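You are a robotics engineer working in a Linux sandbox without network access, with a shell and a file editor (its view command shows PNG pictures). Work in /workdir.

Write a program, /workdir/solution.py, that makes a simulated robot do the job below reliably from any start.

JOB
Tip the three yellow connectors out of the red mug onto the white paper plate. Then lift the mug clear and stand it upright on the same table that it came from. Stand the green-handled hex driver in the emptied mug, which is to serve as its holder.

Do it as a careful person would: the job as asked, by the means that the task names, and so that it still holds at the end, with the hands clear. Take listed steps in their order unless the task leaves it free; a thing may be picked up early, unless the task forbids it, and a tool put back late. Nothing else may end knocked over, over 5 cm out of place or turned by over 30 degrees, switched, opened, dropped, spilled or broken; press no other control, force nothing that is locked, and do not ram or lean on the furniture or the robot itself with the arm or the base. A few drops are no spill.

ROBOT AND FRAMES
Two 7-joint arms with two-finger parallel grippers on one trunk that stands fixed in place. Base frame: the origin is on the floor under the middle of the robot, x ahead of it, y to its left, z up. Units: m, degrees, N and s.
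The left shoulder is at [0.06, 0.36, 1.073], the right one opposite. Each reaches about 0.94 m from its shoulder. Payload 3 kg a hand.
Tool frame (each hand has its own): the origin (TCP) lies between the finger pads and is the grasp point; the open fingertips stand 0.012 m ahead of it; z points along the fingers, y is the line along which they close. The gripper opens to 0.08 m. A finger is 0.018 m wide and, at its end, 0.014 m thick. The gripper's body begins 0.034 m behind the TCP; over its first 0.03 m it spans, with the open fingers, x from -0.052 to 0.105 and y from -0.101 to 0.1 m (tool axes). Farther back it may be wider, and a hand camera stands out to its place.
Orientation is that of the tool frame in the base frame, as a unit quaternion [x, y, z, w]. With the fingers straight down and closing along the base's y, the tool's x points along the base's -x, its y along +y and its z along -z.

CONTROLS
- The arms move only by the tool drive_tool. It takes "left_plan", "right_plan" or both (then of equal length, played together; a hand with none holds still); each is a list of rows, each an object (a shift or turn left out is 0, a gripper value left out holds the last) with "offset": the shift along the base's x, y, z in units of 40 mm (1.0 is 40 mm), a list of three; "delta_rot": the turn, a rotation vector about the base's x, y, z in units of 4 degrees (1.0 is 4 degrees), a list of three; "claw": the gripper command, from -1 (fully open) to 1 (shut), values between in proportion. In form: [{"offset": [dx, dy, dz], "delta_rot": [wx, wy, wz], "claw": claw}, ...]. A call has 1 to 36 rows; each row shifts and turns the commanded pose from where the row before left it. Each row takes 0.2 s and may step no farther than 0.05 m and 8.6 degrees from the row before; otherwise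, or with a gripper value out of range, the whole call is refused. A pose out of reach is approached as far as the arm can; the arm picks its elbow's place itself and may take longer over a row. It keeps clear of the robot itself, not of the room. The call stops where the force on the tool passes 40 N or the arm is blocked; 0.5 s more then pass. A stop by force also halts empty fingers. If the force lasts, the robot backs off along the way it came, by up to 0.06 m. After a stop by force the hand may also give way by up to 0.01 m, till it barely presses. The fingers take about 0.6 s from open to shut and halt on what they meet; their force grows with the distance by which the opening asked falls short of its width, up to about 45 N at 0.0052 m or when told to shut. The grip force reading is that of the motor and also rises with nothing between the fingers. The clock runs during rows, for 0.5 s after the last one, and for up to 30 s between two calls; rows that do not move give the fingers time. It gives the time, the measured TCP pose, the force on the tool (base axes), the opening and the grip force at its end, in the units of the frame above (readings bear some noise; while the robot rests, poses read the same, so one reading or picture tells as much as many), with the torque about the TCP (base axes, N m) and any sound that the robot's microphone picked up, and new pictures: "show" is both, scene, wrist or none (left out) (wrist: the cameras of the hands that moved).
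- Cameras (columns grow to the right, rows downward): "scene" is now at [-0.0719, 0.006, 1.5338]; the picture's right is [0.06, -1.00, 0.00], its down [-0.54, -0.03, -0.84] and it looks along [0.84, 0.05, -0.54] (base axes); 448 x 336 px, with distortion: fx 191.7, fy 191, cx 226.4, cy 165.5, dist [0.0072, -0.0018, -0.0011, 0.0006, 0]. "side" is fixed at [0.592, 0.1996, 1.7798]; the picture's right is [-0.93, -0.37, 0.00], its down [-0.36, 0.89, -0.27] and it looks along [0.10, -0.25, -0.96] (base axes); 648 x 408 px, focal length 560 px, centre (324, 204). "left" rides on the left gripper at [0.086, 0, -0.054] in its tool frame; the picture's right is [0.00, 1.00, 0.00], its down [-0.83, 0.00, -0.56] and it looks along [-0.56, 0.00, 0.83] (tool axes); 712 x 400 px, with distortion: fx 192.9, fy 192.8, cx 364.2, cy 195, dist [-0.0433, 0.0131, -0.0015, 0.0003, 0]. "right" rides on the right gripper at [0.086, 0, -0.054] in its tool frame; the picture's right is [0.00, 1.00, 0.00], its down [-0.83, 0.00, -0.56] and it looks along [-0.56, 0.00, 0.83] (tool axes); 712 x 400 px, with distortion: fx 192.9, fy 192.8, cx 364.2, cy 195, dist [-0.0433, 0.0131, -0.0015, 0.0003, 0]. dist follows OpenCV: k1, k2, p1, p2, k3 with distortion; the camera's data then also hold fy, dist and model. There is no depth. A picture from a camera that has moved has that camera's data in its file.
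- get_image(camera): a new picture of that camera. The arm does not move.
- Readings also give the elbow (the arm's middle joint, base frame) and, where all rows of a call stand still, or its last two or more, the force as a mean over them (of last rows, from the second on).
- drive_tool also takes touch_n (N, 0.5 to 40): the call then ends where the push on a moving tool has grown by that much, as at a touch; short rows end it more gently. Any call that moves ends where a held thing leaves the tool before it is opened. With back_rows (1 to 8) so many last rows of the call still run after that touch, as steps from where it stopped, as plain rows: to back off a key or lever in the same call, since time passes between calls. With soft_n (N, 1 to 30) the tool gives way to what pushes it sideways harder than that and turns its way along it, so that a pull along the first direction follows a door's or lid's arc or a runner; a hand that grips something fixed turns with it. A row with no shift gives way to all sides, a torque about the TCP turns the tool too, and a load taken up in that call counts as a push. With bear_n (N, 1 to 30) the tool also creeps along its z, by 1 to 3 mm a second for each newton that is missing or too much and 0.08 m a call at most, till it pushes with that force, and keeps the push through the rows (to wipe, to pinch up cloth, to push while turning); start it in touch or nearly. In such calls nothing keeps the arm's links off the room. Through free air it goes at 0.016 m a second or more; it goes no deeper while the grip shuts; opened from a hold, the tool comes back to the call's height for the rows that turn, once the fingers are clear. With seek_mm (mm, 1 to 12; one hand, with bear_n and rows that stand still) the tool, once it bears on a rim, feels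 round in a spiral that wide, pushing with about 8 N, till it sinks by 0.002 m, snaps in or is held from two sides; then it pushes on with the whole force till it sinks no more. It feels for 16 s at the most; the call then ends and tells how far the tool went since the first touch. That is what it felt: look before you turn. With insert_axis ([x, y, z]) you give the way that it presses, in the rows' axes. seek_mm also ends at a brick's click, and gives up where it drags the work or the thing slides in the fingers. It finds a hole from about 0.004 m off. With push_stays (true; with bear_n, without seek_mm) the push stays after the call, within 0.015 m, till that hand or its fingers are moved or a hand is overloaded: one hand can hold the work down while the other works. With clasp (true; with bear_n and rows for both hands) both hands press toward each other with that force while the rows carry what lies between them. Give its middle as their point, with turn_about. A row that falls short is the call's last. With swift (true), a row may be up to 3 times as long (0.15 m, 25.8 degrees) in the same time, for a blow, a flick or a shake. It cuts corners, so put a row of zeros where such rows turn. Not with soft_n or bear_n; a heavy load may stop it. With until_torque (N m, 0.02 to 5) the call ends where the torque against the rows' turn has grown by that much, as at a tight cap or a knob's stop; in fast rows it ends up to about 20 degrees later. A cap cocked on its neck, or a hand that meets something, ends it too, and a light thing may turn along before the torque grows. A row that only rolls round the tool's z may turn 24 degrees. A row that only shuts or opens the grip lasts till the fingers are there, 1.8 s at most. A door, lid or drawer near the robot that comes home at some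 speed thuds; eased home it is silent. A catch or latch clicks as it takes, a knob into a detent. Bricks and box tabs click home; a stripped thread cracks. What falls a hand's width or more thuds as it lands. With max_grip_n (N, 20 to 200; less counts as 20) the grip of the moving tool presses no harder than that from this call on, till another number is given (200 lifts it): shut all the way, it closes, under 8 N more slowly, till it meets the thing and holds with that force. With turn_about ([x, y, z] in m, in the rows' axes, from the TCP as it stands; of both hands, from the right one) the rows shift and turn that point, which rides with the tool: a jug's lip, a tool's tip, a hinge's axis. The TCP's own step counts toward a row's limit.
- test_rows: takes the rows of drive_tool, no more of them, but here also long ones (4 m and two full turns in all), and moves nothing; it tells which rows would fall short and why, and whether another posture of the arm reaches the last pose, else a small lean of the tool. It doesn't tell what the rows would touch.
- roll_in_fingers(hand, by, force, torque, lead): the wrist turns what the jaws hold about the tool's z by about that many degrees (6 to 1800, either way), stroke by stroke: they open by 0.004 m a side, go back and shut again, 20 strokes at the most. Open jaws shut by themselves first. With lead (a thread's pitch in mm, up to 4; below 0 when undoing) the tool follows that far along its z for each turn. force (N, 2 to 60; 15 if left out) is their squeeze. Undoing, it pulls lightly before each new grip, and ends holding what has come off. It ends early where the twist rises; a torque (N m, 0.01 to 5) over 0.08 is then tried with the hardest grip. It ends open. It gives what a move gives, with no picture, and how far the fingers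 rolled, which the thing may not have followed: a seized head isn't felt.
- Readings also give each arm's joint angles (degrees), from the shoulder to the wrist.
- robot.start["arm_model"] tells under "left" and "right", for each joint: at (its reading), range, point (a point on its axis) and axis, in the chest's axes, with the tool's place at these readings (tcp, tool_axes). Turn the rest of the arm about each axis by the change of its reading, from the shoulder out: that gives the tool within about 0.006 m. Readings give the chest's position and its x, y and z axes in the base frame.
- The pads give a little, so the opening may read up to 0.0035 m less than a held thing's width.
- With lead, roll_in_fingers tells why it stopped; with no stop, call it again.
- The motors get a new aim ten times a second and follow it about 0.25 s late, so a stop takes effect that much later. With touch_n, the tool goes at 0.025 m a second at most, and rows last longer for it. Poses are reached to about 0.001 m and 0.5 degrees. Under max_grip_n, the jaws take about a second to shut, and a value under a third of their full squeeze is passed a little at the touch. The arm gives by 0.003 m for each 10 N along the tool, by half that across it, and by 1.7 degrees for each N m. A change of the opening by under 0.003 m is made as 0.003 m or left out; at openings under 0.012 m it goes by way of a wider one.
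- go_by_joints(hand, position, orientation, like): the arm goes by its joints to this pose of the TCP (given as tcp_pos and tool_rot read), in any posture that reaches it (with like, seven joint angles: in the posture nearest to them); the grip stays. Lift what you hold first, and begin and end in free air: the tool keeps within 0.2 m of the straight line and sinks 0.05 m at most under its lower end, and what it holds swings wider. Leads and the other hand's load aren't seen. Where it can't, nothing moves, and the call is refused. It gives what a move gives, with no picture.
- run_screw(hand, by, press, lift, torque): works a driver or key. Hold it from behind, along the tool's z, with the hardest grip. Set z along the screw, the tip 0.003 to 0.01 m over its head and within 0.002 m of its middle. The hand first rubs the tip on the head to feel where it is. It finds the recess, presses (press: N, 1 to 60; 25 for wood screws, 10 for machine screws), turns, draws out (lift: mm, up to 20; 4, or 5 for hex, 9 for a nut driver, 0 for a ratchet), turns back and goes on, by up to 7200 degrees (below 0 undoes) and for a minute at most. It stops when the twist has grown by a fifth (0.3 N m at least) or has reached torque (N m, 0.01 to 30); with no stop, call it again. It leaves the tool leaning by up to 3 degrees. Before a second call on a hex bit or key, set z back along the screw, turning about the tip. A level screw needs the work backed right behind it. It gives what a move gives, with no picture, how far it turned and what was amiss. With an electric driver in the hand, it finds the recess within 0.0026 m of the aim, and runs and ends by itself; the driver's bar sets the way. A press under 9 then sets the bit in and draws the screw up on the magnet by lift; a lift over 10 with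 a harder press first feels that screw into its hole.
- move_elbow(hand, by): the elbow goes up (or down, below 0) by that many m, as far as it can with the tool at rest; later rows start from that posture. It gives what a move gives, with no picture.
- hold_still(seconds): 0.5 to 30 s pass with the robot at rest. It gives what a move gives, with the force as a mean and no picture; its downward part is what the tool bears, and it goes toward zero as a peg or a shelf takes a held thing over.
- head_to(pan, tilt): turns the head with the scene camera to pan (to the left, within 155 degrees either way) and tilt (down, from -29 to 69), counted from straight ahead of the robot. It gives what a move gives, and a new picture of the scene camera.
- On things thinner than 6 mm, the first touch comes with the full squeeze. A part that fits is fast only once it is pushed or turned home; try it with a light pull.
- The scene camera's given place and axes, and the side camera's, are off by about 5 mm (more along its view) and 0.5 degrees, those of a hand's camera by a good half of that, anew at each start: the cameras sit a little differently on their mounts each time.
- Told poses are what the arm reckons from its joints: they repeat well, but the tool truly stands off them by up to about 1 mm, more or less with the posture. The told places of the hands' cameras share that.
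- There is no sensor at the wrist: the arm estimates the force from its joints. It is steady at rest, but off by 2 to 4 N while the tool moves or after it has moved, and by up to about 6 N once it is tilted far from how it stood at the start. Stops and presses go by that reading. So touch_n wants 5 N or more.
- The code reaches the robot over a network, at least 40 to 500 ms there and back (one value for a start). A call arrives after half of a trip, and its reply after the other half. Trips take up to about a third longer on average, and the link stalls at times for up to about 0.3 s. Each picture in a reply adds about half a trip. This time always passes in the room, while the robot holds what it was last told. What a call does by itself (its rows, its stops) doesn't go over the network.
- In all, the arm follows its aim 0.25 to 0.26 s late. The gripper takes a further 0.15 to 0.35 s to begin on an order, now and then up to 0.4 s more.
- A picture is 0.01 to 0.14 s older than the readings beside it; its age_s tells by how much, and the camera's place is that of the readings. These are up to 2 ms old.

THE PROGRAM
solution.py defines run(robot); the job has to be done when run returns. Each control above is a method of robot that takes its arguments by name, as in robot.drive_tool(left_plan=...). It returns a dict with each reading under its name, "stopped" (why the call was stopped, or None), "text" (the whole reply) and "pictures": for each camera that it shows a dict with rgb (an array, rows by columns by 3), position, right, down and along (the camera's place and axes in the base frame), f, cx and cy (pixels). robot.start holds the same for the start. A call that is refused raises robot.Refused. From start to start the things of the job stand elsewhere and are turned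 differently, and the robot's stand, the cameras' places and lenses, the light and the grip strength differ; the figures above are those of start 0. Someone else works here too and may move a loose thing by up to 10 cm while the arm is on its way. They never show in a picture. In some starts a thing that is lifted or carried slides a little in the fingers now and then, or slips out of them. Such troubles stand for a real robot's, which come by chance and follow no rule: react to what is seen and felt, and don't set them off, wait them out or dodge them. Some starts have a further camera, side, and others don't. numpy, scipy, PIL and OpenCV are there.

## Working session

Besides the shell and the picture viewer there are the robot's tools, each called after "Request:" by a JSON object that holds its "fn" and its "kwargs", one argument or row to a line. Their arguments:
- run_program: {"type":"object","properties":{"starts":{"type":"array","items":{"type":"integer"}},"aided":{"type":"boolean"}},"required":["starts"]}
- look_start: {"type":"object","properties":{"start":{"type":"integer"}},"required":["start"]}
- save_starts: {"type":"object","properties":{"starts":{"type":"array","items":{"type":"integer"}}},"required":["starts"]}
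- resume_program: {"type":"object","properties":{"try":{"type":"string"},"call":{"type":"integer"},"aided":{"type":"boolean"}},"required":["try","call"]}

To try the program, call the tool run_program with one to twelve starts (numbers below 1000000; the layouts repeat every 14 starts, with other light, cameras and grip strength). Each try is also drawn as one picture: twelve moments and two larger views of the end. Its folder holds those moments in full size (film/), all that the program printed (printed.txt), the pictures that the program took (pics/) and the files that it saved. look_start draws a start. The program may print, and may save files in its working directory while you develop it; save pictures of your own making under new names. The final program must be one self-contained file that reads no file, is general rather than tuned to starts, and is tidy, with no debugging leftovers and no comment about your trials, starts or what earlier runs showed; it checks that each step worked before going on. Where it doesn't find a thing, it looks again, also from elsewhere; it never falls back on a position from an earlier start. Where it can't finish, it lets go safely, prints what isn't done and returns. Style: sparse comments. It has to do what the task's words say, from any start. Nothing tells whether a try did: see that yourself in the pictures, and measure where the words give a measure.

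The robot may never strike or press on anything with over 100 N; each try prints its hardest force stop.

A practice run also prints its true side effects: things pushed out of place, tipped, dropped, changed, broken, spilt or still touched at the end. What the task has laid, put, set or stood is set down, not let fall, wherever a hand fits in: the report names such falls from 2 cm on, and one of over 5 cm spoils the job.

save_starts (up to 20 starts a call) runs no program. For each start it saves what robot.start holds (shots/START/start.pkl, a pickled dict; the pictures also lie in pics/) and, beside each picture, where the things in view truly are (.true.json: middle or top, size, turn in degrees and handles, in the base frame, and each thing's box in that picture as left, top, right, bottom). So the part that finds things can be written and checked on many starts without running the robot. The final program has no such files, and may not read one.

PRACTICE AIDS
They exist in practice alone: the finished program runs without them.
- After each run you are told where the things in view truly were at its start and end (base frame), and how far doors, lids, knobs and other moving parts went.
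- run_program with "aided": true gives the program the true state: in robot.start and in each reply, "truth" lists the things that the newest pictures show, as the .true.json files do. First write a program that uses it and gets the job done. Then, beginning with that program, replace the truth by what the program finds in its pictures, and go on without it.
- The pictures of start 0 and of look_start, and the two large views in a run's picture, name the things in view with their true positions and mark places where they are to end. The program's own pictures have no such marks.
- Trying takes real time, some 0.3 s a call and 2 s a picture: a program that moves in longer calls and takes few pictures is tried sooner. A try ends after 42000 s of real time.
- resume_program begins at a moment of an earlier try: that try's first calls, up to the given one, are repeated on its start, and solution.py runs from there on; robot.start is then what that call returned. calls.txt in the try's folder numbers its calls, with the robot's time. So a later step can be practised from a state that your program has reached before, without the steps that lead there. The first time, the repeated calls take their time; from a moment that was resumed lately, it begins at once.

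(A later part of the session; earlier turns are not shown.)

```bash
cd /workdir && cat src/f_job.py
```

```text
class Job:
    def __init__(self, robot):
        self.robot = robot
        self.arms = [Arm(robot, "left"), Arm(robot, "right")]
        self.table = self.mug = self.home = self.plate = self.plate_home = self.driver = self.clutter = None
        self.way_back, self.plated, self.failed_grips = [], [], []
        self.lifted, self.tipped, self.facing = False, False, None

    def arms_by_side(self, left_first):
        return self.arms if left_first else self.arms[::-1]

    def other(self, arm):
        return self.arms[arm is self.arms[0]]

    def travel(self, arm, goal):
        level = self.table + TALLEST if self.table else arm.pose.p[2] - FINGERTIP
        if np.linalg.norm(goal.p - arm.pose.p) > 0.01 or np.linalg.norm(turn_between(goal, arm.pose)) > 3:
            arm.move(arm.route(goal, level))

    def park(self, arm, x=0.62, y=0.3, yaw=-20):
        height = self.table + 0.33 if self.table else arm.pose.p[2]
        self.travel(arm, Pose((x, arm.side * y, height), turn(Z, arm.side * yaw) @ DOWN))

    def park_both(self, *place):
        inner, outer = sorted(self.arms, key=lambda arm: arm.side * arm.pose.p[1])
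        try:
            self.park(inner, *place)
        finally:
            self.park(outer, *place)

    def make_way(self, arm):
        if self.other(arm).load is None:
            self.park(self.other(arm), 0.5, 0.5, 0)

    def failures_at(self, pose):
        return sum(np.linalg.norm(pose.p - other.p) < 0.02 and np.linalg.norm(turn_between(pose, other)) < 15
                   for other in self.failed_grips)

    def let_go(self, arm, opening=AJAR):
        arm.load = arm.held = None
        arm.grip(opening)
        arm.move([arm.pose.backed(STANDOFF)], step=0.012)

    # Looking

    def look(self):
        return [arm.look() for arm in self.arms]

    def look_at(self, arm, target, yaw, slope, distance):
        pose = watching(target, yaw, slope, distance)
        inward = unit((arm.chain.points[0] - pose.p) * [1, 1, 0])
        nearer = (pose + shift * inward for shift in np.arange(0, 0.3, 0.02))
        self.travel(arm, next((near for near in nearer if arm.chain.reaches([near], 12)), pose))
        return arm.look()

    def search(self, name, finder, views):
        """Look from one pair of places after another till the finder gives something."""
        found = finder(views)
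        for lookout in LOOKOUTS:
            if found is not None:
                return found
            self.park_both(*lookout)
            found = finder(self.look())
        if found is None:
            raise Setback(f"the {name} is not to be seen")
        return found

    def spot_mug(self, views):
        if self.mug is not None:
            mug, overlap = refit_mug(views, self.mug)
            if overlap > 0.78 and mug.tilt() < 1:
                return mug
        red = locate_red(views)
        if red is None:
            return None
        foot = np.append(red[:2], self.table or red[2] - 0.04)
        mug, overlap = search_mug(views, foot, free_height=self.table is None)
        if overlap < 0.78 and self.lifted:
            fallen, better = search_fallen_mug(views, foot)
            if better > overlap + 0.03:
                mug, overlap = fallen, better
        return mug if overlap > 0.65 else None

    def spot_plate(self, views):
        for near, within in ((self.plate, 0.15), (self.home, 0.55)):
            if near is not None:
                plate, score = find_plate(views, self.table, near, within)
                if score > 0.42:
                    return plate
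        return None

    def spot_driver(self, views):
        found = [(np.linalg.norm(driver.p - view.eye), driver) for view in views
                 for driver in [find_driver(view, self.table)] if driver is not None]
        return min(found, key=lambda pair: pair[0])[1] if found else None

    def inspect_fallen_mug(self, views):
        """From afar its handle may be hidden, and its foot may pass for its mouth."""
        middle = (self.mug @ MUG_MIDDLE).p
        close = [self.look_at(self.arms_by_side(middle[1] > 0)[0], middle, yaw, 70, 0.28) for yaw in (-50, 50)]
        self.mug, _ = search_fallen_mug(views + close, np.append(middle[:2], self.table))
        return close

    def survey(self):
        views = self.look()
        self.mug = self.search("mug", self.spot_mug, views)
        if not self.lifted:
            self.table, self.home = self.mug.p[2], self.mug.p
        for arm in self.arms:
            arm.floor = self.table
        if self.mug.tilt() < 1:
            self.plate = self.search("plate", self.spot_plate, views)
        else:
            views += self.inspect_fallen_mug(views)
            if self.plate_home is None:  # It may have shoved the plate, or lie on it.
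                self.plate_home, self.tipped = self.plate, True
        self.driver = self.spot_driver(views) or self.driver
        self.clutter = Clutter(views, self.table, solid_mug(self.mug))
        return views

    def clear_round_mug(self, poses):
        """Whether the hand keeps off other things; close to the mug, its outline would pass for one."""
        points = np.vstack([pose.place(HAND) for pose in poses])
        return self.clutter.room(points[flat_distance(points, (self.mug @ MUG_MIDDLE).p) > 0.14]) > 0.008

    # The mug

    def can_take_mug(self, arm, grip, way):
        reach = [(self.mug @ grip).backed(STANDOFF), self.mug @ grip]
        poses = reach + [mug @ grip for mug in way]
        if not (arm.chain.reaches(poses, 8) and self.clear_round_mug(reach)):
            return False
        self.make_way(arm)
        return arm.can_follow(arm.route(reach[0], self.table + TALLEST) + poses[1:])

    def clear_on_way(self, grip, way):
        """Whether mug and hand keep off the taller things; lower down, the plate's rim would pass for one."""
        points = np.vstack([mug.place(np.vstack([MUG_POINTS, grip.place(HAND)])) for mug in way])
        telling = (points[:, 2] > self.table + 0.07) & (flat_distance(points, self.mug.p) > 0.14)
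        return self.clutter.room(points[telling]) > 0.004

    def plan_pour(self):
        """An arm, a grip and a manner of pouring, best with the mug well back from the table's near edge."""
        if abs(azimuth(self.mug.R[:, 0])) > 60:
            return None
        arms = self.arms_by_side(self.plate[1] > self.mug.p[1])
        slopes = np.roll([33, 42, 25], -(self.failures_at(self.mug @ handle_grip(33)) // 2))
        for arm, roomy, aim, slope, yaw, upright in itertools.product(
                arms, (True, False), (0.01 * X, -0.04 * X), slopes, (125, 105, 90, 75), (0.5, 0.25, 0)):
            grip, yaw = handle_grip(slope), arm.side * yaw
            way = carrying(self.mug, self.plate + aim, yaw, upright) + [pouring(self.plate + aim, yaw, 130)]
            if self.clear_on_way(grip, way) == roomy and self.can_take_mug(arm, grip, way):
                return arm, grip, aim, yaw, upright
        return None

    def plan_move(self):
        """An arm, a grip and a way for standing the mug on a free spot, best with its handle toward the robot."""
        spot, upright = self.free_spot() + CARRY_HEIGHT * Z, righting(self.mug, self.table)[-1]
        grips = [grip for grip in [handle_grip(slope) for slope in (33, 20, 10)] + rim_grips()
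                 if (self.mug @ grip).lowest(HAND) > self.table + 0.012]
        grips.sort(key=lambda grip: self.failures_at(self.mug @ grip))
        for facing in sorted(range(-150, 181, 30), key=abs):
            way = righting(self.mug, self.table, wrap(facing - azimuth(upright.R[:, 0])))
            for grip, arm in itertools.product(grips, self.arms_by_side(self.mug.p[1] > 0)):
                if self.can_take_mug(arm, grip, way + [Pose(spot, way[-1].R)]):
                    return arm, grip, way
        raise Setback("no arm can get at the mug")

    def sight_mug(self, arm, grip, tolerance):
        view = arm.look()
        mug, overlap = refit_mug([view], self.mug, free_height=True)
        if overlap < 0.5 or np.linalg.norm(mug.place(grip.p) - self.mug.place(grip.p)) > tolerance:
            raise Setback("the mug is not where it was")
        self.mug = mug
        return view

    def take_mug(self, arm, grip, views):
        self.failed_grips.append(self.mug @ grip)
        arm.grip(AJAR)
        self.travel(arm, (self.mug @ grip).backed(STANDOFF))
        view = self.sight_mug(arm, grip, 0.03)
        self.clutter = Clutter(views + [view], self.table, solid_mug(self.mug))
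        arm.move([(self.mug @ grip).backed(STANDOFF)], step=0.02)
        for gap in (0.05, 0.03, 0, 0):
            if arm.move([(self.mug @ grip).backed(gap)], step=0.01, touch=8):
                raise Setback("the fingers met something on their way to the mug")
            self.sight_mug(arm, grip, 0.01)
        if not self.lifted:
            self.table = self.plate[2] = self.mug.p[2]
        self.lifted, self.facing, self.way_back = True, np.eye(3), righting(self.mug, self.table)
        arm.grip(0)
        if not SHUT < arm.opening < 0.018:
            raise Setback("the fingers missed the mug")
        arm.hold(MUG_POINTS, arm.pose.inverse() @ self.mug)
        arm.carry(self.way_back[:1], step=0.008)
        if not self.check_hold(arm):
            self.lower_loads()
            raise Setback("the mug has slid in the fingers")
        self.failed_grips.pop()

    def check_hold(self, arm):
        """Measure how the mug sits in the fingers, and tell whether they still have it about where they took it."""
        held, overlap = fit_held_mug(arm.look(), arm.held)
        if overlap < 0.55:
            return False
        arm.held = held
        return np.linalg.norm(held.inverse().p - arm.pinch) < 0.012

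    def unhook(self, arm):
        """A mug that has left the pinch may hang by its handle on the shut fingers; stand it before they open."""
        for _ in range(4):
            if not mug_hooked(arm.look()):
                return
            if arm.pose.p[2] < self.table + HANDLE_TOP[2] + 0.005:
                loop = np.append(arm.pose.backed(-0.007).p[:2], self.table + LOOP_HEIGHT)
                arm.shift([loop], step=0.003, touch=8)
                self.let_go(arm)
                return
            way = dragging(self.free_spot())
            arm.move(arm.route(way[0], self.table + 0.125), step=0.02, swing=4)
            arm.move(way[1:], step=0.005, touch=20)
        raise Setback("the mug hangs on the fingers")

    def check_plate(self, view, mug):
        view.open[view.outline(mug.place(MUG_BODY * [1.08, 1.08, 1.02]))] = 0
        plate = self.spot_plate([view])
        if plate is None or flat_distance(plate, self.plate) > 0.04:
            raise Setback("the plate is not where it was")
        self.plate = plate

    def pour(self, arm, aim, yaw, upright):
        for first, last in ((0, 4), (4, 7), (7, 9)):
            if first < 5:
                self.check_plate(arm.view, arm.pose @ arm.held)
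            way = carrying(self.mug, self.plate + aim, yaw, upright)
            self.way_back = way[round(8 * upright):][::-1]
            arm.carry(way[first:last], step=0.02, swing=5)
            if not self.check_hold(arm):
                raise Setback("the mug has slid in the fingers")
        self.tipped = True
        for tilt, swing in ((102, 1.5), (111, 0.9), (120, 0.9), (128, 0.9), (115, 4), (136, 4)):
            arm.carry([pouring(self.plate + aim, yaw, tilt)], step=0.005, swing=swing)
            self.check_hold(arm)
            mug = arm.pose @ arm.held
            swung_back = mug.tilt() < tilt - 18
            if (tilt > 115 or swung_back) and not yellow_in_mug(arm.view, mug):
                return
            if swung_back:
                break
        raise Setback("a connector stays in the mug")

    def free_spot(self):
        """Bare table near the mug's first place, clear of the plate, and with room to pick up the driver."""
        def cost(spot):
            crowding = 0 if self.driver is None else max(0.17 - flat_distance(spot, self.driver.p), 0)
            lacking = max(PLATE_R + MUG_R + 0.025 - flat_distance(spot, self.plate),
                          MUG_R + 0.01 - self.clutter.margin(spot), 0.075 - self.clutter.inside(spot), 0)
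            return flat_distance(spot, self.home) + 1.5 * crowding + 20 * lacking

        return min(level_grid(np.append(self.home[:2], self.table), 0.12, 0.01).reshape(-1, 3), key=cost)

    def put_mug(self, arm):
        """Lift the held mug clear, bring it back upright and stand it on a free spot."""
        mug = arm.pose @ arm.held
        if mug.tilt() > 20:
            arm.move([arm.pose + 0.015 * Z], step=0.008)
            reached = int(np.argmin([np.linalg.norm(pose.p - mug.p) for pose in self.way_back]))
            for first in range(reached, len(self.way_back), 2):
                self.check_hold(arm)
                arm.carry([pose + 0.015 * Z for pose in self.way_back[first:first + 2]], step=0.02, swing=5)
        self.check_hold(arm)
        self.driver = self.spot_driver([arm.view]) or self.driver
        goal = Pose(self.free_spot(), self.facing)
        arm.carry([goal + (CARRY_HEIGHT + 0.005) * Z], step=0.02, swing=5)
        self.check_hold(arm)
        arm.carry([goal + 0.012 * Z], step=0.008, swing=3)
        self.set_mug_down(arm)

    def set_mug_down(self, arm):
        mug, grasp = arm.pose @ arm.held, arm.held.inverse().p
        way = settling(mug, self.table)
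        if mug.tilt() > 8:
            arm.shift([pose.place(grasp) for pose in way], step=0.004, touch=15)
        if not arm.shift([way[-1].place(grasp) - 0.015 * Z], step=0.002, touch=5):
            raise Setback("the mug has not met the table")
        self.mug = way[-1]
        self.let_go(arm)

    def mug_is_empty(self):
        arm = self.arms_by_side(self.mug.p[1] > 0)[0]
        view = self.look_at(arm, self.mug.p, 45 * arm.side, 88, 0.26)
        self.park(arm)
        return not yellow_in_mug(view, self.mug)

    def empty_mug(self):
        for lookout in LOOKOUTS:
            views = self.survey()
            settled = self.mug.tilt() < 1 and flat_distance(self.mug.p, self.plate) > PLATE_R + MUG_R - 0.008
            if settled and self.plate_home is not None:
                if not self.attempt(self.restore_plate, 3, self.recover):
                    print("Not done: sliding the plate back to its place.")
                self.plate_home = None
                self.clear_hands()
                continue
            if settled and self.tipped and self.mug_is_empty():
                return
            plan = settled and self.plan_pour()
            if plan:
                arm, grip, *manner = plan
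                self.take_mug(arm, grip, views)
                self.pour(arm, *manner)
            elif settled and abs(azimuth(self.mug.R[:, 0])) < 15 and flat_distance(self.mug.p, self.free_spot()) < 0.02:
                self.park_both(*lookout)  # From elsewhere, a way that seemed blocked may show as free.
< truncated lines 316-345 >
... self.arms_by_side(self.plate[1] > self.mug.p[1])[0], []
        for yaw, slope in ((0, 72), (60, 40), (0, 40), (-50, 72), (-60, 40), (30, 40), (50, 72), (0, 88)):
            views = views[-2:] + [self.look_at(arm, self.plate, yaw, slope, 0.28)]
            self.plate = self.search("plate", self.spot_plate, views[-1:])
            patches = find_connectors(views[-1], self.plate)
            self.plated = [place for place, count in patches if flat_distance(place, self.plate) < PLATE_R
                           for _ in range(count)]
            if len(self.plated) >= CONNECTORS:
                return
            strays = [place for place, _ in patches if flat_distance(place, self.plate) >= PLATE_R]
            if strays and len(views) > 1:
                self.take_connector(arm, min(strays, key=lambda place: flat_distance(place, self.plate)), views)
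                self.lay_connector(arm)
                views = []
        if views and self.plated:
            pile = np.append(self.plated[0][:2], self.table + PILE_HEIGHT)
            across = 0.036 * heading(azimuth(self.plate - pile) + 65)
            self.sweep(arm, pile - across, 2 * across, views)
        raise Setback("not all connectors show on the plate")

    def reach_down(self, arm, places, clutter):
        """Poses with the fingertips at these places and the hand turned so as to have the most room."""
        def room(poses):
            return min(clutter.room(pose.place(HAND)) for pose in poses)

        options = [[Pose(place + FINGERTIP * Z, turn(Z, yaw) @ turn(Y, lean) @ DOWN) for place in places]
                   for lean in (0, 20, -20) for yaw in range(-180, 180, 15)]
        best = max((poses for poses in options if arm.chain.reaches(poses + [poses[0] + 0.15 * Z], 10)),
                   key=lambda poses: min(room(poses), 0.025) - poses[0].R[2, 2] / 20, default=None)
        if best is None or room(best) < 0.004:
            raise Setback("the hand has no room to reach down")
        return best

    def sweep(self, arm, place, shift, views):
        """Draw the shut fingertips along from a place over the plate."""
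        disc = self.plate + np.vstack([circle(radius) for radius in (0.03, WELL_R, PLATE_R)])
        clutter = Clutter(views, self.table, disc, solid_mug(self.mug))
        start, end = self.reach_down(arm, [place, place + shift], clutter)
        arm.grip(0)
        self.travel(arm, start + 0.04 * Z)
        arm.move([start, end], step=0.005, touch=8)
        arm.move([arm.pose + 0.04 * Z], step=0.02)
        arm.grip(AJAR)

    def take_connector(self, arm, place, views):
        known = np.vstack([solid_mug(self.mug), self.plate + circle(PLATE_R, PLATE_H, 120)])
        goal, = self.reach_down(arm, [np.append(place[:2], self.table)], Clutter(views, self.table, place[None], known))
        arm.grip(AJAR)
        self.travel(arm, goal + 0.06 * Z)
        seen = [place for place, _ in find_connectors(arm.look(), np.append(goal.p[:2], self.table))
                if flat_distance(place, goal.p) < 0.025]
        if not seen:
            raise Setback("the stray connector is not where it was")
        goal.p[:2] = min(seen, key=lambda place: flat_distance(place, goal.p))[:2]
        if arm.move([goal + 0.06 * Z, goal + 0.01 * Z], step=0.01, touch=8):
            raise Setback("the hand met something above the connector")
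        arm.move([goal + -0.005 * Z], step=0.002, touch=5)
        arm.grip(0)
        if not 0.005 < arm.opening < 0.025:
            arm.grip(AJAR)
            raise Setback("the fingers missed the connector")
        arm.hold(CONNECTOR_POINTS, arm.pose.inverse() @ Pose(np.append(goal.p[:2], self.table)))
        arm.move([arm.pose + 0.03 * Z], step=0.01)

    def lay_connector(self, arm):
        spots = np.vstack([self.plate, self.plate + circle(WELL_R - 0.025, 0, 12)])
        spot = max(spots, key=lambda spot: min((flat_distance(spot, place) for place in self.plated), default=0))
        goal = Pose(spot + 0.004 * Z) @ arm.held.inverse()
        self.travel(arm, goal + 0.025 * Z)
        arm.move([goal + -0.005 * Z], step=0.003, touch=5)
        self.let_go(arm, arm.opening + 0.008)

    # The driver

    def plan_insertion(self, arm, grip):
        """The heading in which the hand can put the driver into the mug with this grip, if there is one."""
        if grip.p[0] > 0:
            return None
        held, mug = pinched(grip.inverse()), cKDTree(solid_mug(self.mug))
        for yaw in -arm.side * np.array([90, 75, 105, 60, 120]):
            poses = [driver @ held.inverse() for driver in inserting(self.mug, yaw)]
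            points = np.vstack([pose.place(HOUSING) for pose in poses])
            gap = mug.query(points, distance_upper_bound=0.02)[0].min()
            if (points[:, 2].min() > self.table + 0.025 and gap > 0.012
                    and self.clear_round_mug(poses) and arm.chain.reaches(poses[::2], 10)):
                return yaw
        return None

    def grip_room(self, arm, driver, grip):
        """The room round the hand at this grip, or 0 where the arm cannot take it."""
        pose = driver @ grip
        room = self.clutter.room(pose.place(HAND))
        return room if room > 0.004 and arm.chain.reaches([pose, pose + HOVER * Z], 5) else 0.0

    def plan_driver(self, arm):
        """A grip, and the heading for the insertion, or None where the driver has to be laid elsewhere first."""
        def cost(option):
            plainness, grip = option
            pose = self.driver @ grip
            cramping = np.interp(self.clutter.room(pose.place(HAND)), (0, 0.012, 0.035), (14, 3.5, 0))
            tip_swings_free = self.clutter.margin((pose @ pinched(grip.inverse())).place(DRIVER_POINTS)) > 0.008
            return plainness + cramping + 2 * self.failures_at(pose) - 4 * tip_swings_free

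        for slants in SLANTS:
            options = sorted(driver_grips(*slants), key=cost)
            grips = [grip for _, grip in options if self.grip_room(arm, self.driver, grip)]
            direct = (grip for grip in grips[:60]
                      if self.grip_room(arm, self.driver, grip) > 0.013 and self.plan_insertion(arm, grip) is not None)
            for grip in itertools.chain(direct, grips):
                goal = self.driver @ grip
                if arm.can_follow(arm.route(goal + HOVER * Z, self.table + TALLEST) + [goal]):
                    return grip, self.plan_insertion(arm, grip)
        raise Setback("the hand cannot get at the driver")

    def take_driver(self, arm, grip):
        self.failed_grips.append(self.driver @ grip)
        arm.grip(AJAR + (OPEN - AJAR) * grip.R[0, 1] ** 2)
        self.travel(arm, self.driver @ grip + HOVER * Z)
        expected, driver = self.driver, find_driver(arm.look(), self.table)
        if driver is None or flat_distance(driver.place(DRIVER_POINTS), expected.place(DRIVER_POINTS)).max() > 0.03:
            raise Setback("the driver is not where it was")
        self.driver, goal = driver, driver @ grip
        arm.move([goal + HOVER * Z])
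        for height in (0.065, 0.03, 0.012):
            if arm.move([goal + height * Z], step=0.02, touch=8):
                raise Setback("the hand met something above the driver")
            if not driver_lies_at(arm.look(), driver):
                raise Setback("the driver is not where it was")
        arm.move([goal + -0.005 * Z], step=0.002, touch=5)
        for _ in range(3):
            arm.grip(0)
            if arm.opening < 2 * GRIP_R + 0.001:
                break
            arm.grip(arm.opening + 0.006)
        if not 0.013 < arm.opening < 2 * GRIP_R + 0.001:
            arm.grip(AJAR)
            raise Setback("the fingers missed the driver")
        self.failed_grips.pop()
        arm.hold(DRIVER_POINTS, pinched(arm.pose.inverse() @ self.driver))
        inward = self.off_the_edge(arm)
        arm.move([arm.pose + 0.004 * Z, arm.pose + 0.01 * Z + inward, arm.pose + 0.03 * Z + inward], step=0.01)

    def off_the_edge(self, arm):
        """The shift that brings the driver's grip well over the table as it is lifted."""
        def cost(shift):
            cramped = self.clutter.room((arm.pose + shift).place(HAND)) < 0.015 and shift.any()
            return cramped + np.linalg.norm(shift) + 3 * max(0.08 - self.clutter.inside(self.driver.p + shift), 0)

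        return min(level_grid(np.zeros(3), 0.08, 0.02).reshape(-1, 3).round(3), key=cost)

    def lay_driver(self, arm):
        """Lay the held driver down where the plainest grip will be easy."""
        plain, grip = min(driver_grips([0], [0]), key=lambda option: option[0])[1], arm.held.inverse()
        places = [(np.linalg.norm(shift) + abs(yaw) / 1000, Pose(self.driver.p + shift, turn(Z, yaw) @ self.driver.R))
                  for shift in level_grid(np.zeros(3), 0.15, 0.03).reshape(-1, 3) for yaw in range(-90, 91, 30)]

        def suits(place):
            return (self.clutter.margin(place.place(DRIVER_POINTS)) > 0.04 and self.grip_room(arm, place, grip) > 0.015
                    and self.grip_room(arm, place, plain) > 0.035 and arm.chain.reaches([place @ plain], 20))

        goal = next((place for _, place in sorted(places, key=lambda pair: pair[0]) if suits(place)), self.driver)
        self.travel(arm, goal @ grip + 0.06 * Z)
        arm.move([goal @ grip + -0.005 * Z], step=0.004, touch=5)
        self.driver = goal
        self.let_go(arm)

    def watch_driver(self, arm):
        helper = self.other(arm)
        for _ in range(3):
            held = measure_held_driver(helper.look(), arm.pose, arm.held)
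            if held is not None:
                arm.held = held
                return helper.view
            helper.move([helper.pose + 0.04 * Z])
        raise Setback("the driver does not show in the fingers")

    def insert_driver(self, arm, yaw):
        self.travel(arm, inserting(self.mug, yaw)[0] @ arm.held.inverse())
        for _ in range(5):
            mug, overlap = fit_standing_mug([self.watch_driver(arm)], self.mug)
            if overlap < 0.6 or flat_distance(mug.p, self.mug.p) > 0.03:
                raise Setback("the mug is not where it was")
            self.mug, way = mug, inserting(mug, yaw)
            tip = (arm.pose @ arm.held).place(TIP * X)
            if np.linalg.norm(tip - way[1].place(TIP * X)) < 0.008:
                break
            arm.carry(way[:2] if flat_distance(tip, mug.p) > 0.02 else way[1:2], step=0.015, swing=4)
        else:
            raise Setback("the driver's tip does not stay over the mug")
        if arm.carry(way[2:3], step=0.01, swing=4, touch=8):
            raise Setback("the driver met something on its way in")
        arm.held = measure_held_driver(self.other(arm).look(), arm.pose, arm.held) or arm.held
        if not arm.carry(way[3:4], step=0.01, swing=4, touch=8):
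            arm.carry([way[4] + -0.008 * Z], step=0.002, touch=5)
        if (arm.pose @ arm.held).place(TIP * X)[2] > self.table + MUG_FLOOR + 0.02:
            raise Setback("the driver has not reached the mug's floor")
        self.let_go(arm)

    def stand_driver(self):
        views = self.look()
        self.mug = self.search("mug", self.spot_mug, views)
        if self.mug.tilt() > 1:
            self.empty_mug()
        elif driver_stands_in(views, self.mug):
            return
        self.driver = self.search("driver", self.spot_driver, views)
        arm, helper = self.arms_by_side(self.driver.p[1] > self.mug.p[1] - 0.05)
        self.park(helper)
        for _ in range(3):
            arm.grip(OPEN)
            bearing = azimuth(self.driver.p - arm.chain.points[0])
            close = [self.look_at(arm, self.driver.p, bearing + yaw * arm.side, 62, 0.3) for yaw in (40, -40)]
            self.driver = self.search("driver", self.spot_driver, close)
            self.clutter = Clutter(views + close, self.table, self.driver.place(DRIVER_POINTS), solid_mug(self.mug))
            grip, yaw = self.plan_driver(arm)
            if yaw is not None:
                break
            self.take_driver(arm, grip)
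            self.lay_driver(arm)
        else:
            raise Setback("the driver does not come to lie within an easy grip")
        self.travel(helper, watching(self.mug.p + 0.17 * Z, yaw + 110 * arm.side, 25, 0.34))
        self.take_driver(arm, grip)
        self.insert_driver(arm, yaw)
        arm.move([arm.raised(arm.pose, self.table + 0.2)])
        arm.grip(OPEN)
        views = [self.look_at(arm, self.mug.p + MUG_H * Z, -60 * arm.side, 55, 0.3), helper.look()]
        self.mug = self.search("mug", self.spot_mug, views)
        if self.mug.tilt() > 1 or not driver_stands_in(views, self.mug):
            raise Setback("the driver does not stand in the mug")

    # Running

    def clear_hands(self):
        for arm in self.arms:
            if arm.load is None and arm.opening <= SHUT:
                self.unhook(arm)
            if arm.load is MUG_POINTS:
                self.put_mug(arm)
            elif arm.load is DRIVER_POINTS:
                self.lay_driver(arm)
            elif arm.load is CONNECTOR_POINTS:
                self.lay_connector(arm)
            elif self.table and arm.pose.lowest(HAND) < self.table + MUG_H:
                if arm.opening > SHUT:
                    arm.grip(max(arm.opening, AJAR))
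                arm.move([arm.pose.backed(0.06)], step=0.012)
        self.park_both()
        for arm in self.arms:
            if arm.opening < OPEN - 0.002:
                arm.grip(OPEN)

    def lower_loads(self):
        """Set down what the hands hold just where it is."""
        for arm in self.arms:
            if arm.load is not None:
                lowest = (arm.pose @ arm.held).lowest(arm.load)
                way_down = min(lowest + 0.05, arm.pose.lowest(HOUSING) - 0.002) - self.table
                arm.move([arm.pose + -way_down * Z], step=0.004, touch=5)
                self.let_go(arm)

    def recover(self):
        for arm in self.arms:
            if arm.wary:
                self.attempt(lambda: self.make_way(arm), 1)
        if not self.attempt(self.clear_hands, 2):
            self.attempt(self.lower_loads, 2)
            self.attempt(self.clear_hands, 2)

    def attempt(self, step, tries, remedy=None):
        for _ in range(tries):
            try:
                step()
                return True
            except (Setback, self.robot.Refused) as why:
                print(f"Setback: {why}")
            if remedy:
                remedy()
        return False


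def run(robot):
    job = Job(robot)
    if not job.attempt(job.empty_mug, 8, job.recover):
        print("Not done: emptying the mug and standing it down, and standing the driver in it.")
        return
    if not job.attempt(job.check_connectors, 4, job.recover):
        print("Not done: getting all three connectors onto the plate.")
    if not job.attempt(job.stand_driver, 10, job.recover):
        print("Not done: standing the driver in the mug.")
```

```bash
cd /workdir && cat dev/sub.py && cat dev/t_263.py && grep -n "def driver_lies_at" -A 14 src/c_find.py && grep -n "def find_driver" -A 40 src/c_find.py && cat src/e_poses.py
```

```text
def sub(f,*pairs):
    f='/workdir/'+f; s=open(f).read()
    for a,b in zip(pairs[::2],pairs[1::2]):
        assert s.count(a)==1,(f,a,s.count(a))
        s=s.replace(a,b)
    open(f,'w').write(s)
import sys,time; sys.path.insert(0,'dev')
from data import *
import cv2
g=src(); globals().update(g)
np.set_printoptions(suppress=True,precision=3,linewidth=200)
d,th=start(11)
class R:
    start=d; Refused=Exception
job=Job(R()); job.table=0.74
def V(n,run='062_start263'):
    p=picture(f'runs/{run}/pics/{n}.png'); return View(p,tool_of(p,g))
def load(a,b,c,e):
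    views=[V(a),V(b)]; close=[V(c),V(e)]
    job.mug=job.spot_mug(views); job.driver=job.spot_driver(close)
    print(job.mug.p,job.driver.p,azimuth(job.driver.R[:,0]))
    job.clutter=Clutter(views+close,job.table,job.driver.place(DRIVER_POINTS),solid_mug(job.mug))
def draw(name):
  P=job.clutter.things.data; c=job.driver.p
  im=np.full((700,700,3),255,np.uint8); px=lambda p:(int(350-(p[1]-c[1])*1000),int(350-(p[0]-c[0])*1000))
  for p in job.clutter.covered.data: cv2.circle(im,px(p),4,(200,200,200),-1)
  for p in P[np.argsort(P[:,2])]:
    cv2.circle(im,px(p),4,tuple(int(x) for x in cv2.applyColorMap(np.uint8([[min(255,(p[2]-0.74)/0.15*255)]]),cv2.COLORMAP_JET)[0,0]),-1)
  for p in job.driver.place(DRIVER_POINTS): cv2.circle(im,px(p),5,(0,0,0),-1)
  cv2.imwrite(name,im)
arm=job.arms[0]; arm.can_follow=lambda p:True
if __name__=='__main__':
  load('155_left','156_right','160_left','162_left'); draw('view/c263.png')
  grip,yaw=job.plan_driver(arm); print(grip.p,grip.R,yaw,job.grip_room(arm,job.driver,grip))
  plain=min(driver_grips([0],[0]),key=lambda o:o[0])[1]; grip=pinched(grip.inverse()).inverse()
  rows=[]
  for shift in level_grid(np.zeros(3),0.15,0.03).reshape(-1,3):
    for y in range(-90,91,30):
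        place=Pose(job.driver.p+shift,turn(Z,y)@job.driver.R)
        rows.append((job.clutter.margin(place.place(DRIVER_POINTS)),job.grip_room(arm,place,grip),job.grip_room(arm,place,plain),arm.chain.solve(place@plain)[1],shift[0],shift[1],y))
  rows=np.array(rows); ok=rows[:,:4]>[0.04,0.015,0.035,20]; print(ok.sum(0),ok.all(1).sum()); print(rows[ok.sum(1)>=3][:30])
250:def driver_lies_at(view, driver):
251-    """Glare may whiten a face of the grip, so any green across it counts."""
252-    lines = np.linspace(-0.035, 0.035, 24)[:, None, None] * X + np.linspace(-0.011, 0.011, 23)[:, None] * Y
253-    shown = view.sample(view.open, driver.place(lines)).mean(1) > 0.5
254-    return (view.sample(view.green(), driver.place(lines)) > 0.5).any(1)[shown].sum() >= 0.22 * shown.sum()
255-
256-
257-def measure_held_driver(view, tool, guess):
258-    """The driver's pose in the tool frame, as another camera sees it in the plane of the pads."""
259-    plane = tool @ Pose(guess.p, turn(X, 90))
260-    bar = green_bar(view, plane, 0.08, gap=55)
261-    if bar is None or abs(bar[2] - GRIP_LENGTH) > 0.014 or bar[3] > 0.032:
262-        return None
263-    along = tool.R.T @ bar[1]
264-    along *= np.sign(along @ guess.R[:, 0])
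226:def find_driver(view, table):
227-    """The lying driver's pose: origin in the middle of its green grip, x toward its tip."""
228-    for _, pixel in blobs(view.green(), 12)[:4]:
229-        bar = green_bar(view, Pose(view.on_level(pixel, table + GRIP_R)), 0.11, gap=29)
230-        if bar is None:
231-            continue
232-        middle, along, length, width = bar
233-        if abs(length - GRIP_LENGTH) > 0.018 or width > 0.045:
234-            continue
235-        ends = [Pose(middle, turn(Z, azimuth(way))) for way in (along, -along)]
236-        return max(ends, key=lambda driver: tip_evidence(view, driver))
237-    return None
238-
239-
240-def tip_evidence(view, driver):
241-    """Grows where a dark cap lies behind the grip and a thin brass shaft ahead of it."""
242-    half = GRIP_LENGTH / 2
243-    cap = box([(-half - 0.009, -half - 0.004), (-0.004, 0.004), (0, 0.002)], 0.002)
244-    shaft = np.linspace(half + 0.015, half + 0.07, 20)[:, None] * X
245-    colours = view.sample(view.rgb, driver.place(shaft + np.linspace(-0.012, 0.012, 25)[:, None, None] * Y))
246-    brass = (colours[..., 0] - colours[..., 2]).mean(1)
247-    return 4 * (brass[7:-7].max() - np.median(brass)) - np.median(view.sample(view.grey, driver.place(cap)))
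248-
249-
250-def driver_lies_at(view, driver):
251-    """Glare may whiten a face of the grip, so any green across it counts."""
252-    lines = np.linspace(-0.035, 0.035, 24)[:, None, None] * X + np.linspace(-0.011, 0.011, 23)[:, None] * Y
253-    shown = view.sample(view.open, driver.place(lines)).mean(1) > 0.5
254-    return (view.sample(view.green(), driver.place(lines)) > 0.5).any(1)[shown].sum() >= 0.22 * shown.sum()
255-
256-
257-def measure_held_driver(view, tool, guess):
258-    """The driver's pose in the tool frame, as another camera sees it in the plane of the pads."""
259-    plane = tool @ Pose(guess.p, turn(X, 90))
260-    bar = green_bar(view, plane, 0.08, gap=55)
261-    if bar is None or abs(bar[2] - GRIP_LENGTH) > 0.014 or bar[3] > 0.032:
262-        return None
263-    along = tool.R.T @ bar[1]
264-    along *= np.sign(along @ guess.R[:, 0])
265-    return pinched(Pose(tool.inverse().place(bar[0]), np.stack([along, guess.R[:, 1], guess.R[:, 2]], 1)))
266-


def watching(target, yaw, slope, distance):
    """The tool pose whose camera sees the target along yaw, slope degrees below level, clear of the fingers."""
    rotation = turn(Z, yaw) @ turn(Y, min(slope - 66, 0)) @ DOWN
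    return Pose(target - distance * turn(Z, yaw) @ turn(Y, slope) @ X - rotation @ CAMERA, rotation)


def handle_grip(slope):
    """The tool in the mug's frame, pinching the top of the handle with the camera above."""
    return Pose(HANDLE_TOP, turn(Y, slope - 90) @ DOWN @ turn(Z, 180))


def rim_grips():
    """Tool poses in the mug's frame with a finger on either side of its wall, the plainest first."""
    return [Pose((MUG_R - 0.002) * heading(angle) + (MUG_H - 0.011) * Z,
                 turn(Z, angle) @ turn(X, slant) @ turn(Z, flip) @ DOWN)
            for slant, angle, flip in itertools.product(
                (0, 22, -22, 35, -35, 48, -48), sorted(range(-130, 131, 10), key=abs), (90, -90))]


def above(mug, table):
    return mug + (table + CARRY_HEIGHT - mug.lowest(MUG_POINTS)) * Z


def righting(mug, table, swing=0.0):
    """The mug's way, just clear of the table, till it is upright and has swung round by so many degrees."""
    axis, middle = unit(np.cross(mug.R[:, 2], Z) + 1e-9 * X), (mug @ MUG_MIDDLE).p
    rotations = [turn(Z, min(2 * share, 1) * swing) @ turn(axis, share * mug.tilt()) @ mug.R
                 for share in np.linspace(0, 1, 9)]
    return [above(Pose(middle, rotation) @ MUG_MIDDLE.inverse(), table) for rotation in rotations]


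def settling(mug, table):
    """A leaning mug's way down onto the edge of its foot, and about that edge till it stands."""
    axis = unit(np.cross(mug.R[:, 2], Z) + 1e-9 * X)
    edge = min(mug.place(circle(MUG_R - 0.003)), key=lambda point: point[2])
    return [Pose(np.append(edge[:2], table), turn(axis, share * mug.tilt())) @ (mug + -edge)
            for share in np.linspace(0, 1, 5)]


def dragging(spot):
    """The tool's way for drawing a mug that hangs on the fingers over the edge of its foot, till it stands."""
    return [Pose(spot + ahead * X + height * Z, handle_grip(33).R)
            for ahead, height in ((0.07, 0.14), (0.06, 0.103), (-0.005, 0.098), (-0.035, 0.081), (-0.054, LOOP_HEIGHT))]


def pouring(plate, yaw, tilt):
    """The mug with its lip low over the plate's well, short of the middle by about the connectors' run."""
    rotation = turn(Z, yaw) @ turn(Y, tilt)
    return Pose(plate - 0.045 * heading(yaw) + CARRY_HEIGHT * Z - rotation @ [MUG_R, 0, MUG_H], rotation)


def carrying(mug, plate, yaw, upright):
    """The mug's way from its place to the brink of pouring: low, and upright for that share of it."""
    start, end = (mug @ MUG_MIDDLE).p, (pouring(plate, yaw, BRINK) @ MUG_MIDDLE).p
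    way = []
    for share in np.linspace(0, 1, 9):
        tilt = BRINK * max(share - upright, 0) / (1 - upright)
        rotation = turn(Z, yaw + (1 - share) * wrap(azimuth(mug.R[:, 0]) - yaw)) @ turn(Y, tilt)
        middle = Pose(start + min(share / 0.8, 1) * (end - start), rotation)
        way.append(above(middle @ MUG_MIDDLE.inverse(), plate[2]))
    return way


def driver_grips(leans, skews):
    """Tool poses in the lying driver's frame, each with a cost that grows as it departs from the plain one."""
    grips = []
    for flip, lean, along, roll, skew in itertools.product(
            (0, 180), leans, (-0.012, -0.026, 0.01, 0.03), (0, -7, 7), skews):
        rotation = turn(Z, skew) @ turn(X, roll) @ turn(Y, -lean) @ turn(Z, flip) @ DOWN
        lift = -GRIP_R - (FINGERS @ rotation[2]).min()
        grip = Pose(along * X + lift * rotation[:, 2] / rotation[2, 2], rotation)
        if grip.lowest(HOUSING) > 0.004:
            cost = flip / 90 + abs(lean) / 20 + abs(along + 0.012) / 0.015 + abs(roll) / 4 + abs(skew) / 10
            grips.append((cost, grip))
    return grips


def inserting(mug, yaw):
    """The driver's way into the mug, tip first, leaning ever more toward yaw as it will when let go."""
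    way = []
    for back, height, lean in ((0, MUG_H + 0.05, 12), (0, MUG_H + 0.015, 12), (0.012, 0.05, 17),
                               (0.023, MUG_FLOOR + 0.012, 26), (0.023, MUG_FLOOR, 26)):
        rotation = turn(Z, yaw + 180) @ turn(Y, 90 - lean)
        way.append(Pose(mug.p - back * heading(yaw) + height * Z - TIP * rotation[:, 0], rotation))
    return way


def solid_mug(mug):
    rings = [circle(MUG_R, height, 32) for height in np.linspace(0, MUG_H, 12)]
    return mug.place(np.vstack(rings + [MUG_POINTS, np.zeros(3)]))
```

```bash
cd /workdir && cat src/a_geometry.py && sed -n 312,350p src/f_job.py && grep -n "class Clutter" -A 60 src/c_find.py
```

```text
"""Tip the connectors from the mug onto the plate, stand the mug down, stand the hex driver in it."""
import itertools

import cv2
import numpy as np
from scipy.optimize import least_squares, minimize
from scipy.spatial import cKDTree
from scipy.spatial.transform import Rotation

X, Y, Z = np.eye(3)
DOWN = np.diag([-1.0, 1.0, -1.0])

# Mug frame: origin under the middle of its foot, z toward the mouth, handle toward -x.
MUG_R, MUG_H, MUG_FLOOR, MOUTH_R, FOOT_R = 0.039, 0.095, 0.007, 0.0365, 0.033
HANDLE = np.array([(-0.040, 0.072), (-0.046, 0.077), (-0.054, 0.079), (-0.065, 0.075), (-0.0715, 0.065),
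                   (-0.073, 0.055), (-0.070, 0.042), (-0.061, 0.026), (-0.051, 0.019), (-0.039, 0.015)])
HANDLE_TOP, LOOP_HEIGHT = (-0.0635, 0, 0.0705), 0.06
PLATE_R, PLATE_H, WELL_R = 0.11, 0.018, 0.065
PILE_HEIGHT = 0.0155  # above a connector that lies flat on the plate, below the top of a second one
CONNECTORS, CONNECTOR_TOP, CONNECTOR_SIDE = 3, 235, 85  # mm^2 of yellow
TALLEST, CARRY_HEIGHT, STANDOFF, HOVER, BRINK = 0.15, 0.03, 0.075, 0.11, 94

# Driver frame: origin in the middle of its green grip, x toward the tip.
GRIP_R, GRIP_LENGTH, BUTT, TIP = 0.0085, 0.085, -0.0525, 0.1195

# How far the hand leans along the driver and is skewed across it: as a rule, and as a last resort.
SLANTS = [((0, 10, -10, -18, -26, 20, 32), (0, -10, 10, -20, 20)),
          ((0, -18, 20, -32, 32, -42, 42), (0, -20, 20, -32, 32, -45, 45))]

# Tool frame.
CAMERA = np.array([0.086, 0.0, -0.054])
OPEN, AJAR, SHUT, FINGERTIP = 0.08, 0.04, 0.001, 0.0125
STRAIGHT_ELBOW, LEVEL_TOOL = 30.0, 100.0
BODY = [((-0.027, 0.027), (-0.105, 0.105), (-0.11, -0.034)),
        ((0.075, 0.115), (-0.02, 0.02), (-0.08, -0.045)),
        ((-0.05, 0.05), (-0.05, 0.05), (-0.25, -0.11))]

# The left hand's x, y and yaw for looking over the table; the right hand mirrors them.
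LOOKOUTS = [(0.5, 0.3, 0), (0.5, 0.18, 0), (0.7, 0.22, -10), (0.5, 0.45, 0), (0.6, 0.5, 45)]


def turn(axis, degrees):
    return Rotation.from_rotvec(np.radians(degrees) * np.asarray(axis, float)).as_matrix()


def unit(vector):
    return vector / np.linalg.norm(vector)


def heading(degrees):
    return turn(Z, degrees)[:, 0]


def azimuth(vector):
    return np.degrees(np.arctan2(vector[1], vector[0]))


def wrap(degrees, middle=0.0):
    return (degrees - middle + 180) % 360 - 180 + middle


def turn_between(first, second):
    return Rotation.from_matrix(second.R @ first.R.T).as_rotvec(degrees=True)


def flat_distance(a, b):
    return np.linalg.norm((np.asarray(a) - b)[..., :2], axis=-1)


def circle(radius, height=0.0, count=48):
    angles = np.linspace(0, 2 * np.pi, count, endpoint=False)
    return np.stack([radius * np.cos(angles), radius * np.sin(angles), np.full(count, height)], 1)


def box(spans, spacing=1.0):
    ticks = [np.linspace(low, high, int(abs(high - low) / spacing) + 2) for low, high in spans]
    return np.array(list(itertools.product(*ticks)))


class Pose:
    def __init__(self, position, rotation=np.eye(3)):
        self.p, self.R = np.array(position, float), rotation

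    def __matmul__(self, other):
        return Pose(self.place(other.p), self.R @ other.R)

    def __add__(self, shift):
        return Pose(self.p + shift, self.R)

    def place(self, points):
        return np.asarray(points) @ self.R.T + self.p

    def inverse(self):
        return Pose(-self.R.T @ self.p, self.R.T)

    def backed(self, distance):
        return self + -distance * self.R[:, 2]

    def tilt(self):
        return np.degrees(np.arccos(np.clip(self.R[2, 2], -1, 1)))

    def lowest(self, points):
        return self.place(points)[:, 2].min()


FINGERS = box([(-0.009, 0.009), (-AJAR / 2 - 0.014, AJAR / 2 + 0.014), (-0.03, FINGERTIP)], 0.02)
HOUSING = np.vstack([box(spans, 0.025) for spans in BODY])
HAND = np.vstack([FINGERS, HOUSING])
MUG_MIDDLE = Pose(MUG_H / 2 * Z)
CONNECTOR_POINTS = box([(-0.008, 0.008), (-0.008, 0.008), (0, 0.008)])
DRIVER_POINTS = np.linspace(BUTT, TIP, 18)[:, None] * X
                self.take_mug(arm, grip, views)
                self.pour(arm, *manner)
            elif settled and abs(azimuth(self.mug.R[:, 0])) < 15 and flat_distance(self.mug.p, self.free_spot()) < 0.02:
                self.park_both(*lookout)  # From elsewhere, a way that seemed blocked may show as free.
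                continue
            else:
                arm, grip, way = self.plan_move()
                self.take_mug(arm, grip, views)
                self.way_back, self.facing = way, way[-1].R
            self.put_mug(arm)
            self.clear_hands()
        raise Setback("the mug does not come empty")

    # The plate and the connectors

    def restore_plate(self):
        """Draw the plate back by the wall of its well."""
        arm = self.arms_by_side(self.plate[1] > self.mug.p[1])[0]
        for _ in range(3):
            views = [self.look_at(arm, self.plate, yaw, 72, 0.28) for yaw in (-50, 50)]
            self.plate = self.search("plate", self.spot_plate, views)
            shift, patches = self.plate_home - self.plate, find_connectors(views[-1], self.plate)
            if np.linalg.norm(shift) < 0.02:
                return
            if flat_distance(self.mug.p, self.plate_home) < PLATE_R + MUG_R:
                break
            spots = [self.plate + 0.05 * heading(azimuth(shift) + side) for side in (0, 20, -20, 40, -40)]
            spot = max(spots, key=lambda spot: min([0.03] + [flat_distance(spot, place) for place, _ in patches]))
            self.sweep(arm, spot + 0.005 * Z, shift + 0.005 * unit(shift), views)
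        raise Setback("the plate does not slide back")

    def check_connectors(self):
        """Count them on the plate; bring back any that lies beside it, and level a pile that may hide one."""
        arm, views = self.arms_by_side(self.plate[1] > self.mug.p[1])[0], []
        for yaw, slope in ((0, 72), (60, 40), (0, 40), (-50, 72), (-60, 40), (30, 40), (50, 72), (0, 88)):
            views = views[-2:] + [self.look_at(arm, self.plate, yaw, slope, 0.28)]
            self.plate = self.search("plate", self.spot_plate, views[-1:])
            patches = find_connectors(views[-1], self.plate)
            self.plated = [place for place, count in patches if flat_distance(place, self.plate) < PLATE_R
297:class Clutter:
298-    """What may stand on the table round a thing: all that the views do not show in front of bare table."""
299-
300-    def __init__(self, views, table, thing, known=np.zeros((0, 3))):
301-        grid = level_grid(np.append(thing.mean(0)[:2], table), 0.32, 0.008)
302-        masks = [np.dstack([view.bare(), view.open]) for view in views]
303-
304-        def clear(height):
305-            votes, voters = np.sum([view.sample(mask, grid + height * Z) > 0.5 for view, mask in zip(views, masks)],
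306-                                   axis=0).transpose(2, 0, 1)
307-            return 3 * votes > voters
308-
309-        bare = clear(0.0) | (cKDTree(np.vstack([thing, known])[:, :2]).query(grid[..., :2])[0] < 0.035)
310-        wide = cv2.morphologyEx(clear(0.0).astype(np.uint8), cv2.MORPH_OPEN, np.ones((5, 5)))
311-        wide[len(wide) // 2, len(wide) // 2] = 1
312-        top = cv2.fillConvexPoly(np.zeros_like(wide), cv2.convexHull(cv2.findNonZero(wide)), 1)
313-        top[[0, -1]] = 0
314-        self.beyond = cKDTree(grid[top == 0][:, :2])
315-        self.covered = cKDTree(np.vstack([grid[~bare | (top == 0)], known])[:, :2])
316-        standing = cv2.morphologyEx((~bare).astype(np.uint8) & top, cv2.MORPH_OPEN, np.ones((3, 3))) > 0
317-        points = [known]
318-        for height in np.arange(0.008, TALLEST, 0.008):
319-            standing &= ~clear(height)
320-            if height > 0.03:
321-                points.append(grid[standing] + height * Z)
322-        self.things = cKDTree(np.vstack(points))
323-
324-    def room(self, points):
325-        return self.things.query(points, distance_upper_bound=0.06)[0].min(initial=0.06)
326-
327-    def inside(self, point):
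328-        return self.beyond.query(point[:2])[0]
329-
330-    def margin(self, points):
331-        """How much bare table there is round these points, seen from above."""
332-        return self.covered.query(np.reshape(points, (-1, 3))[:, :2])[0].min()
```

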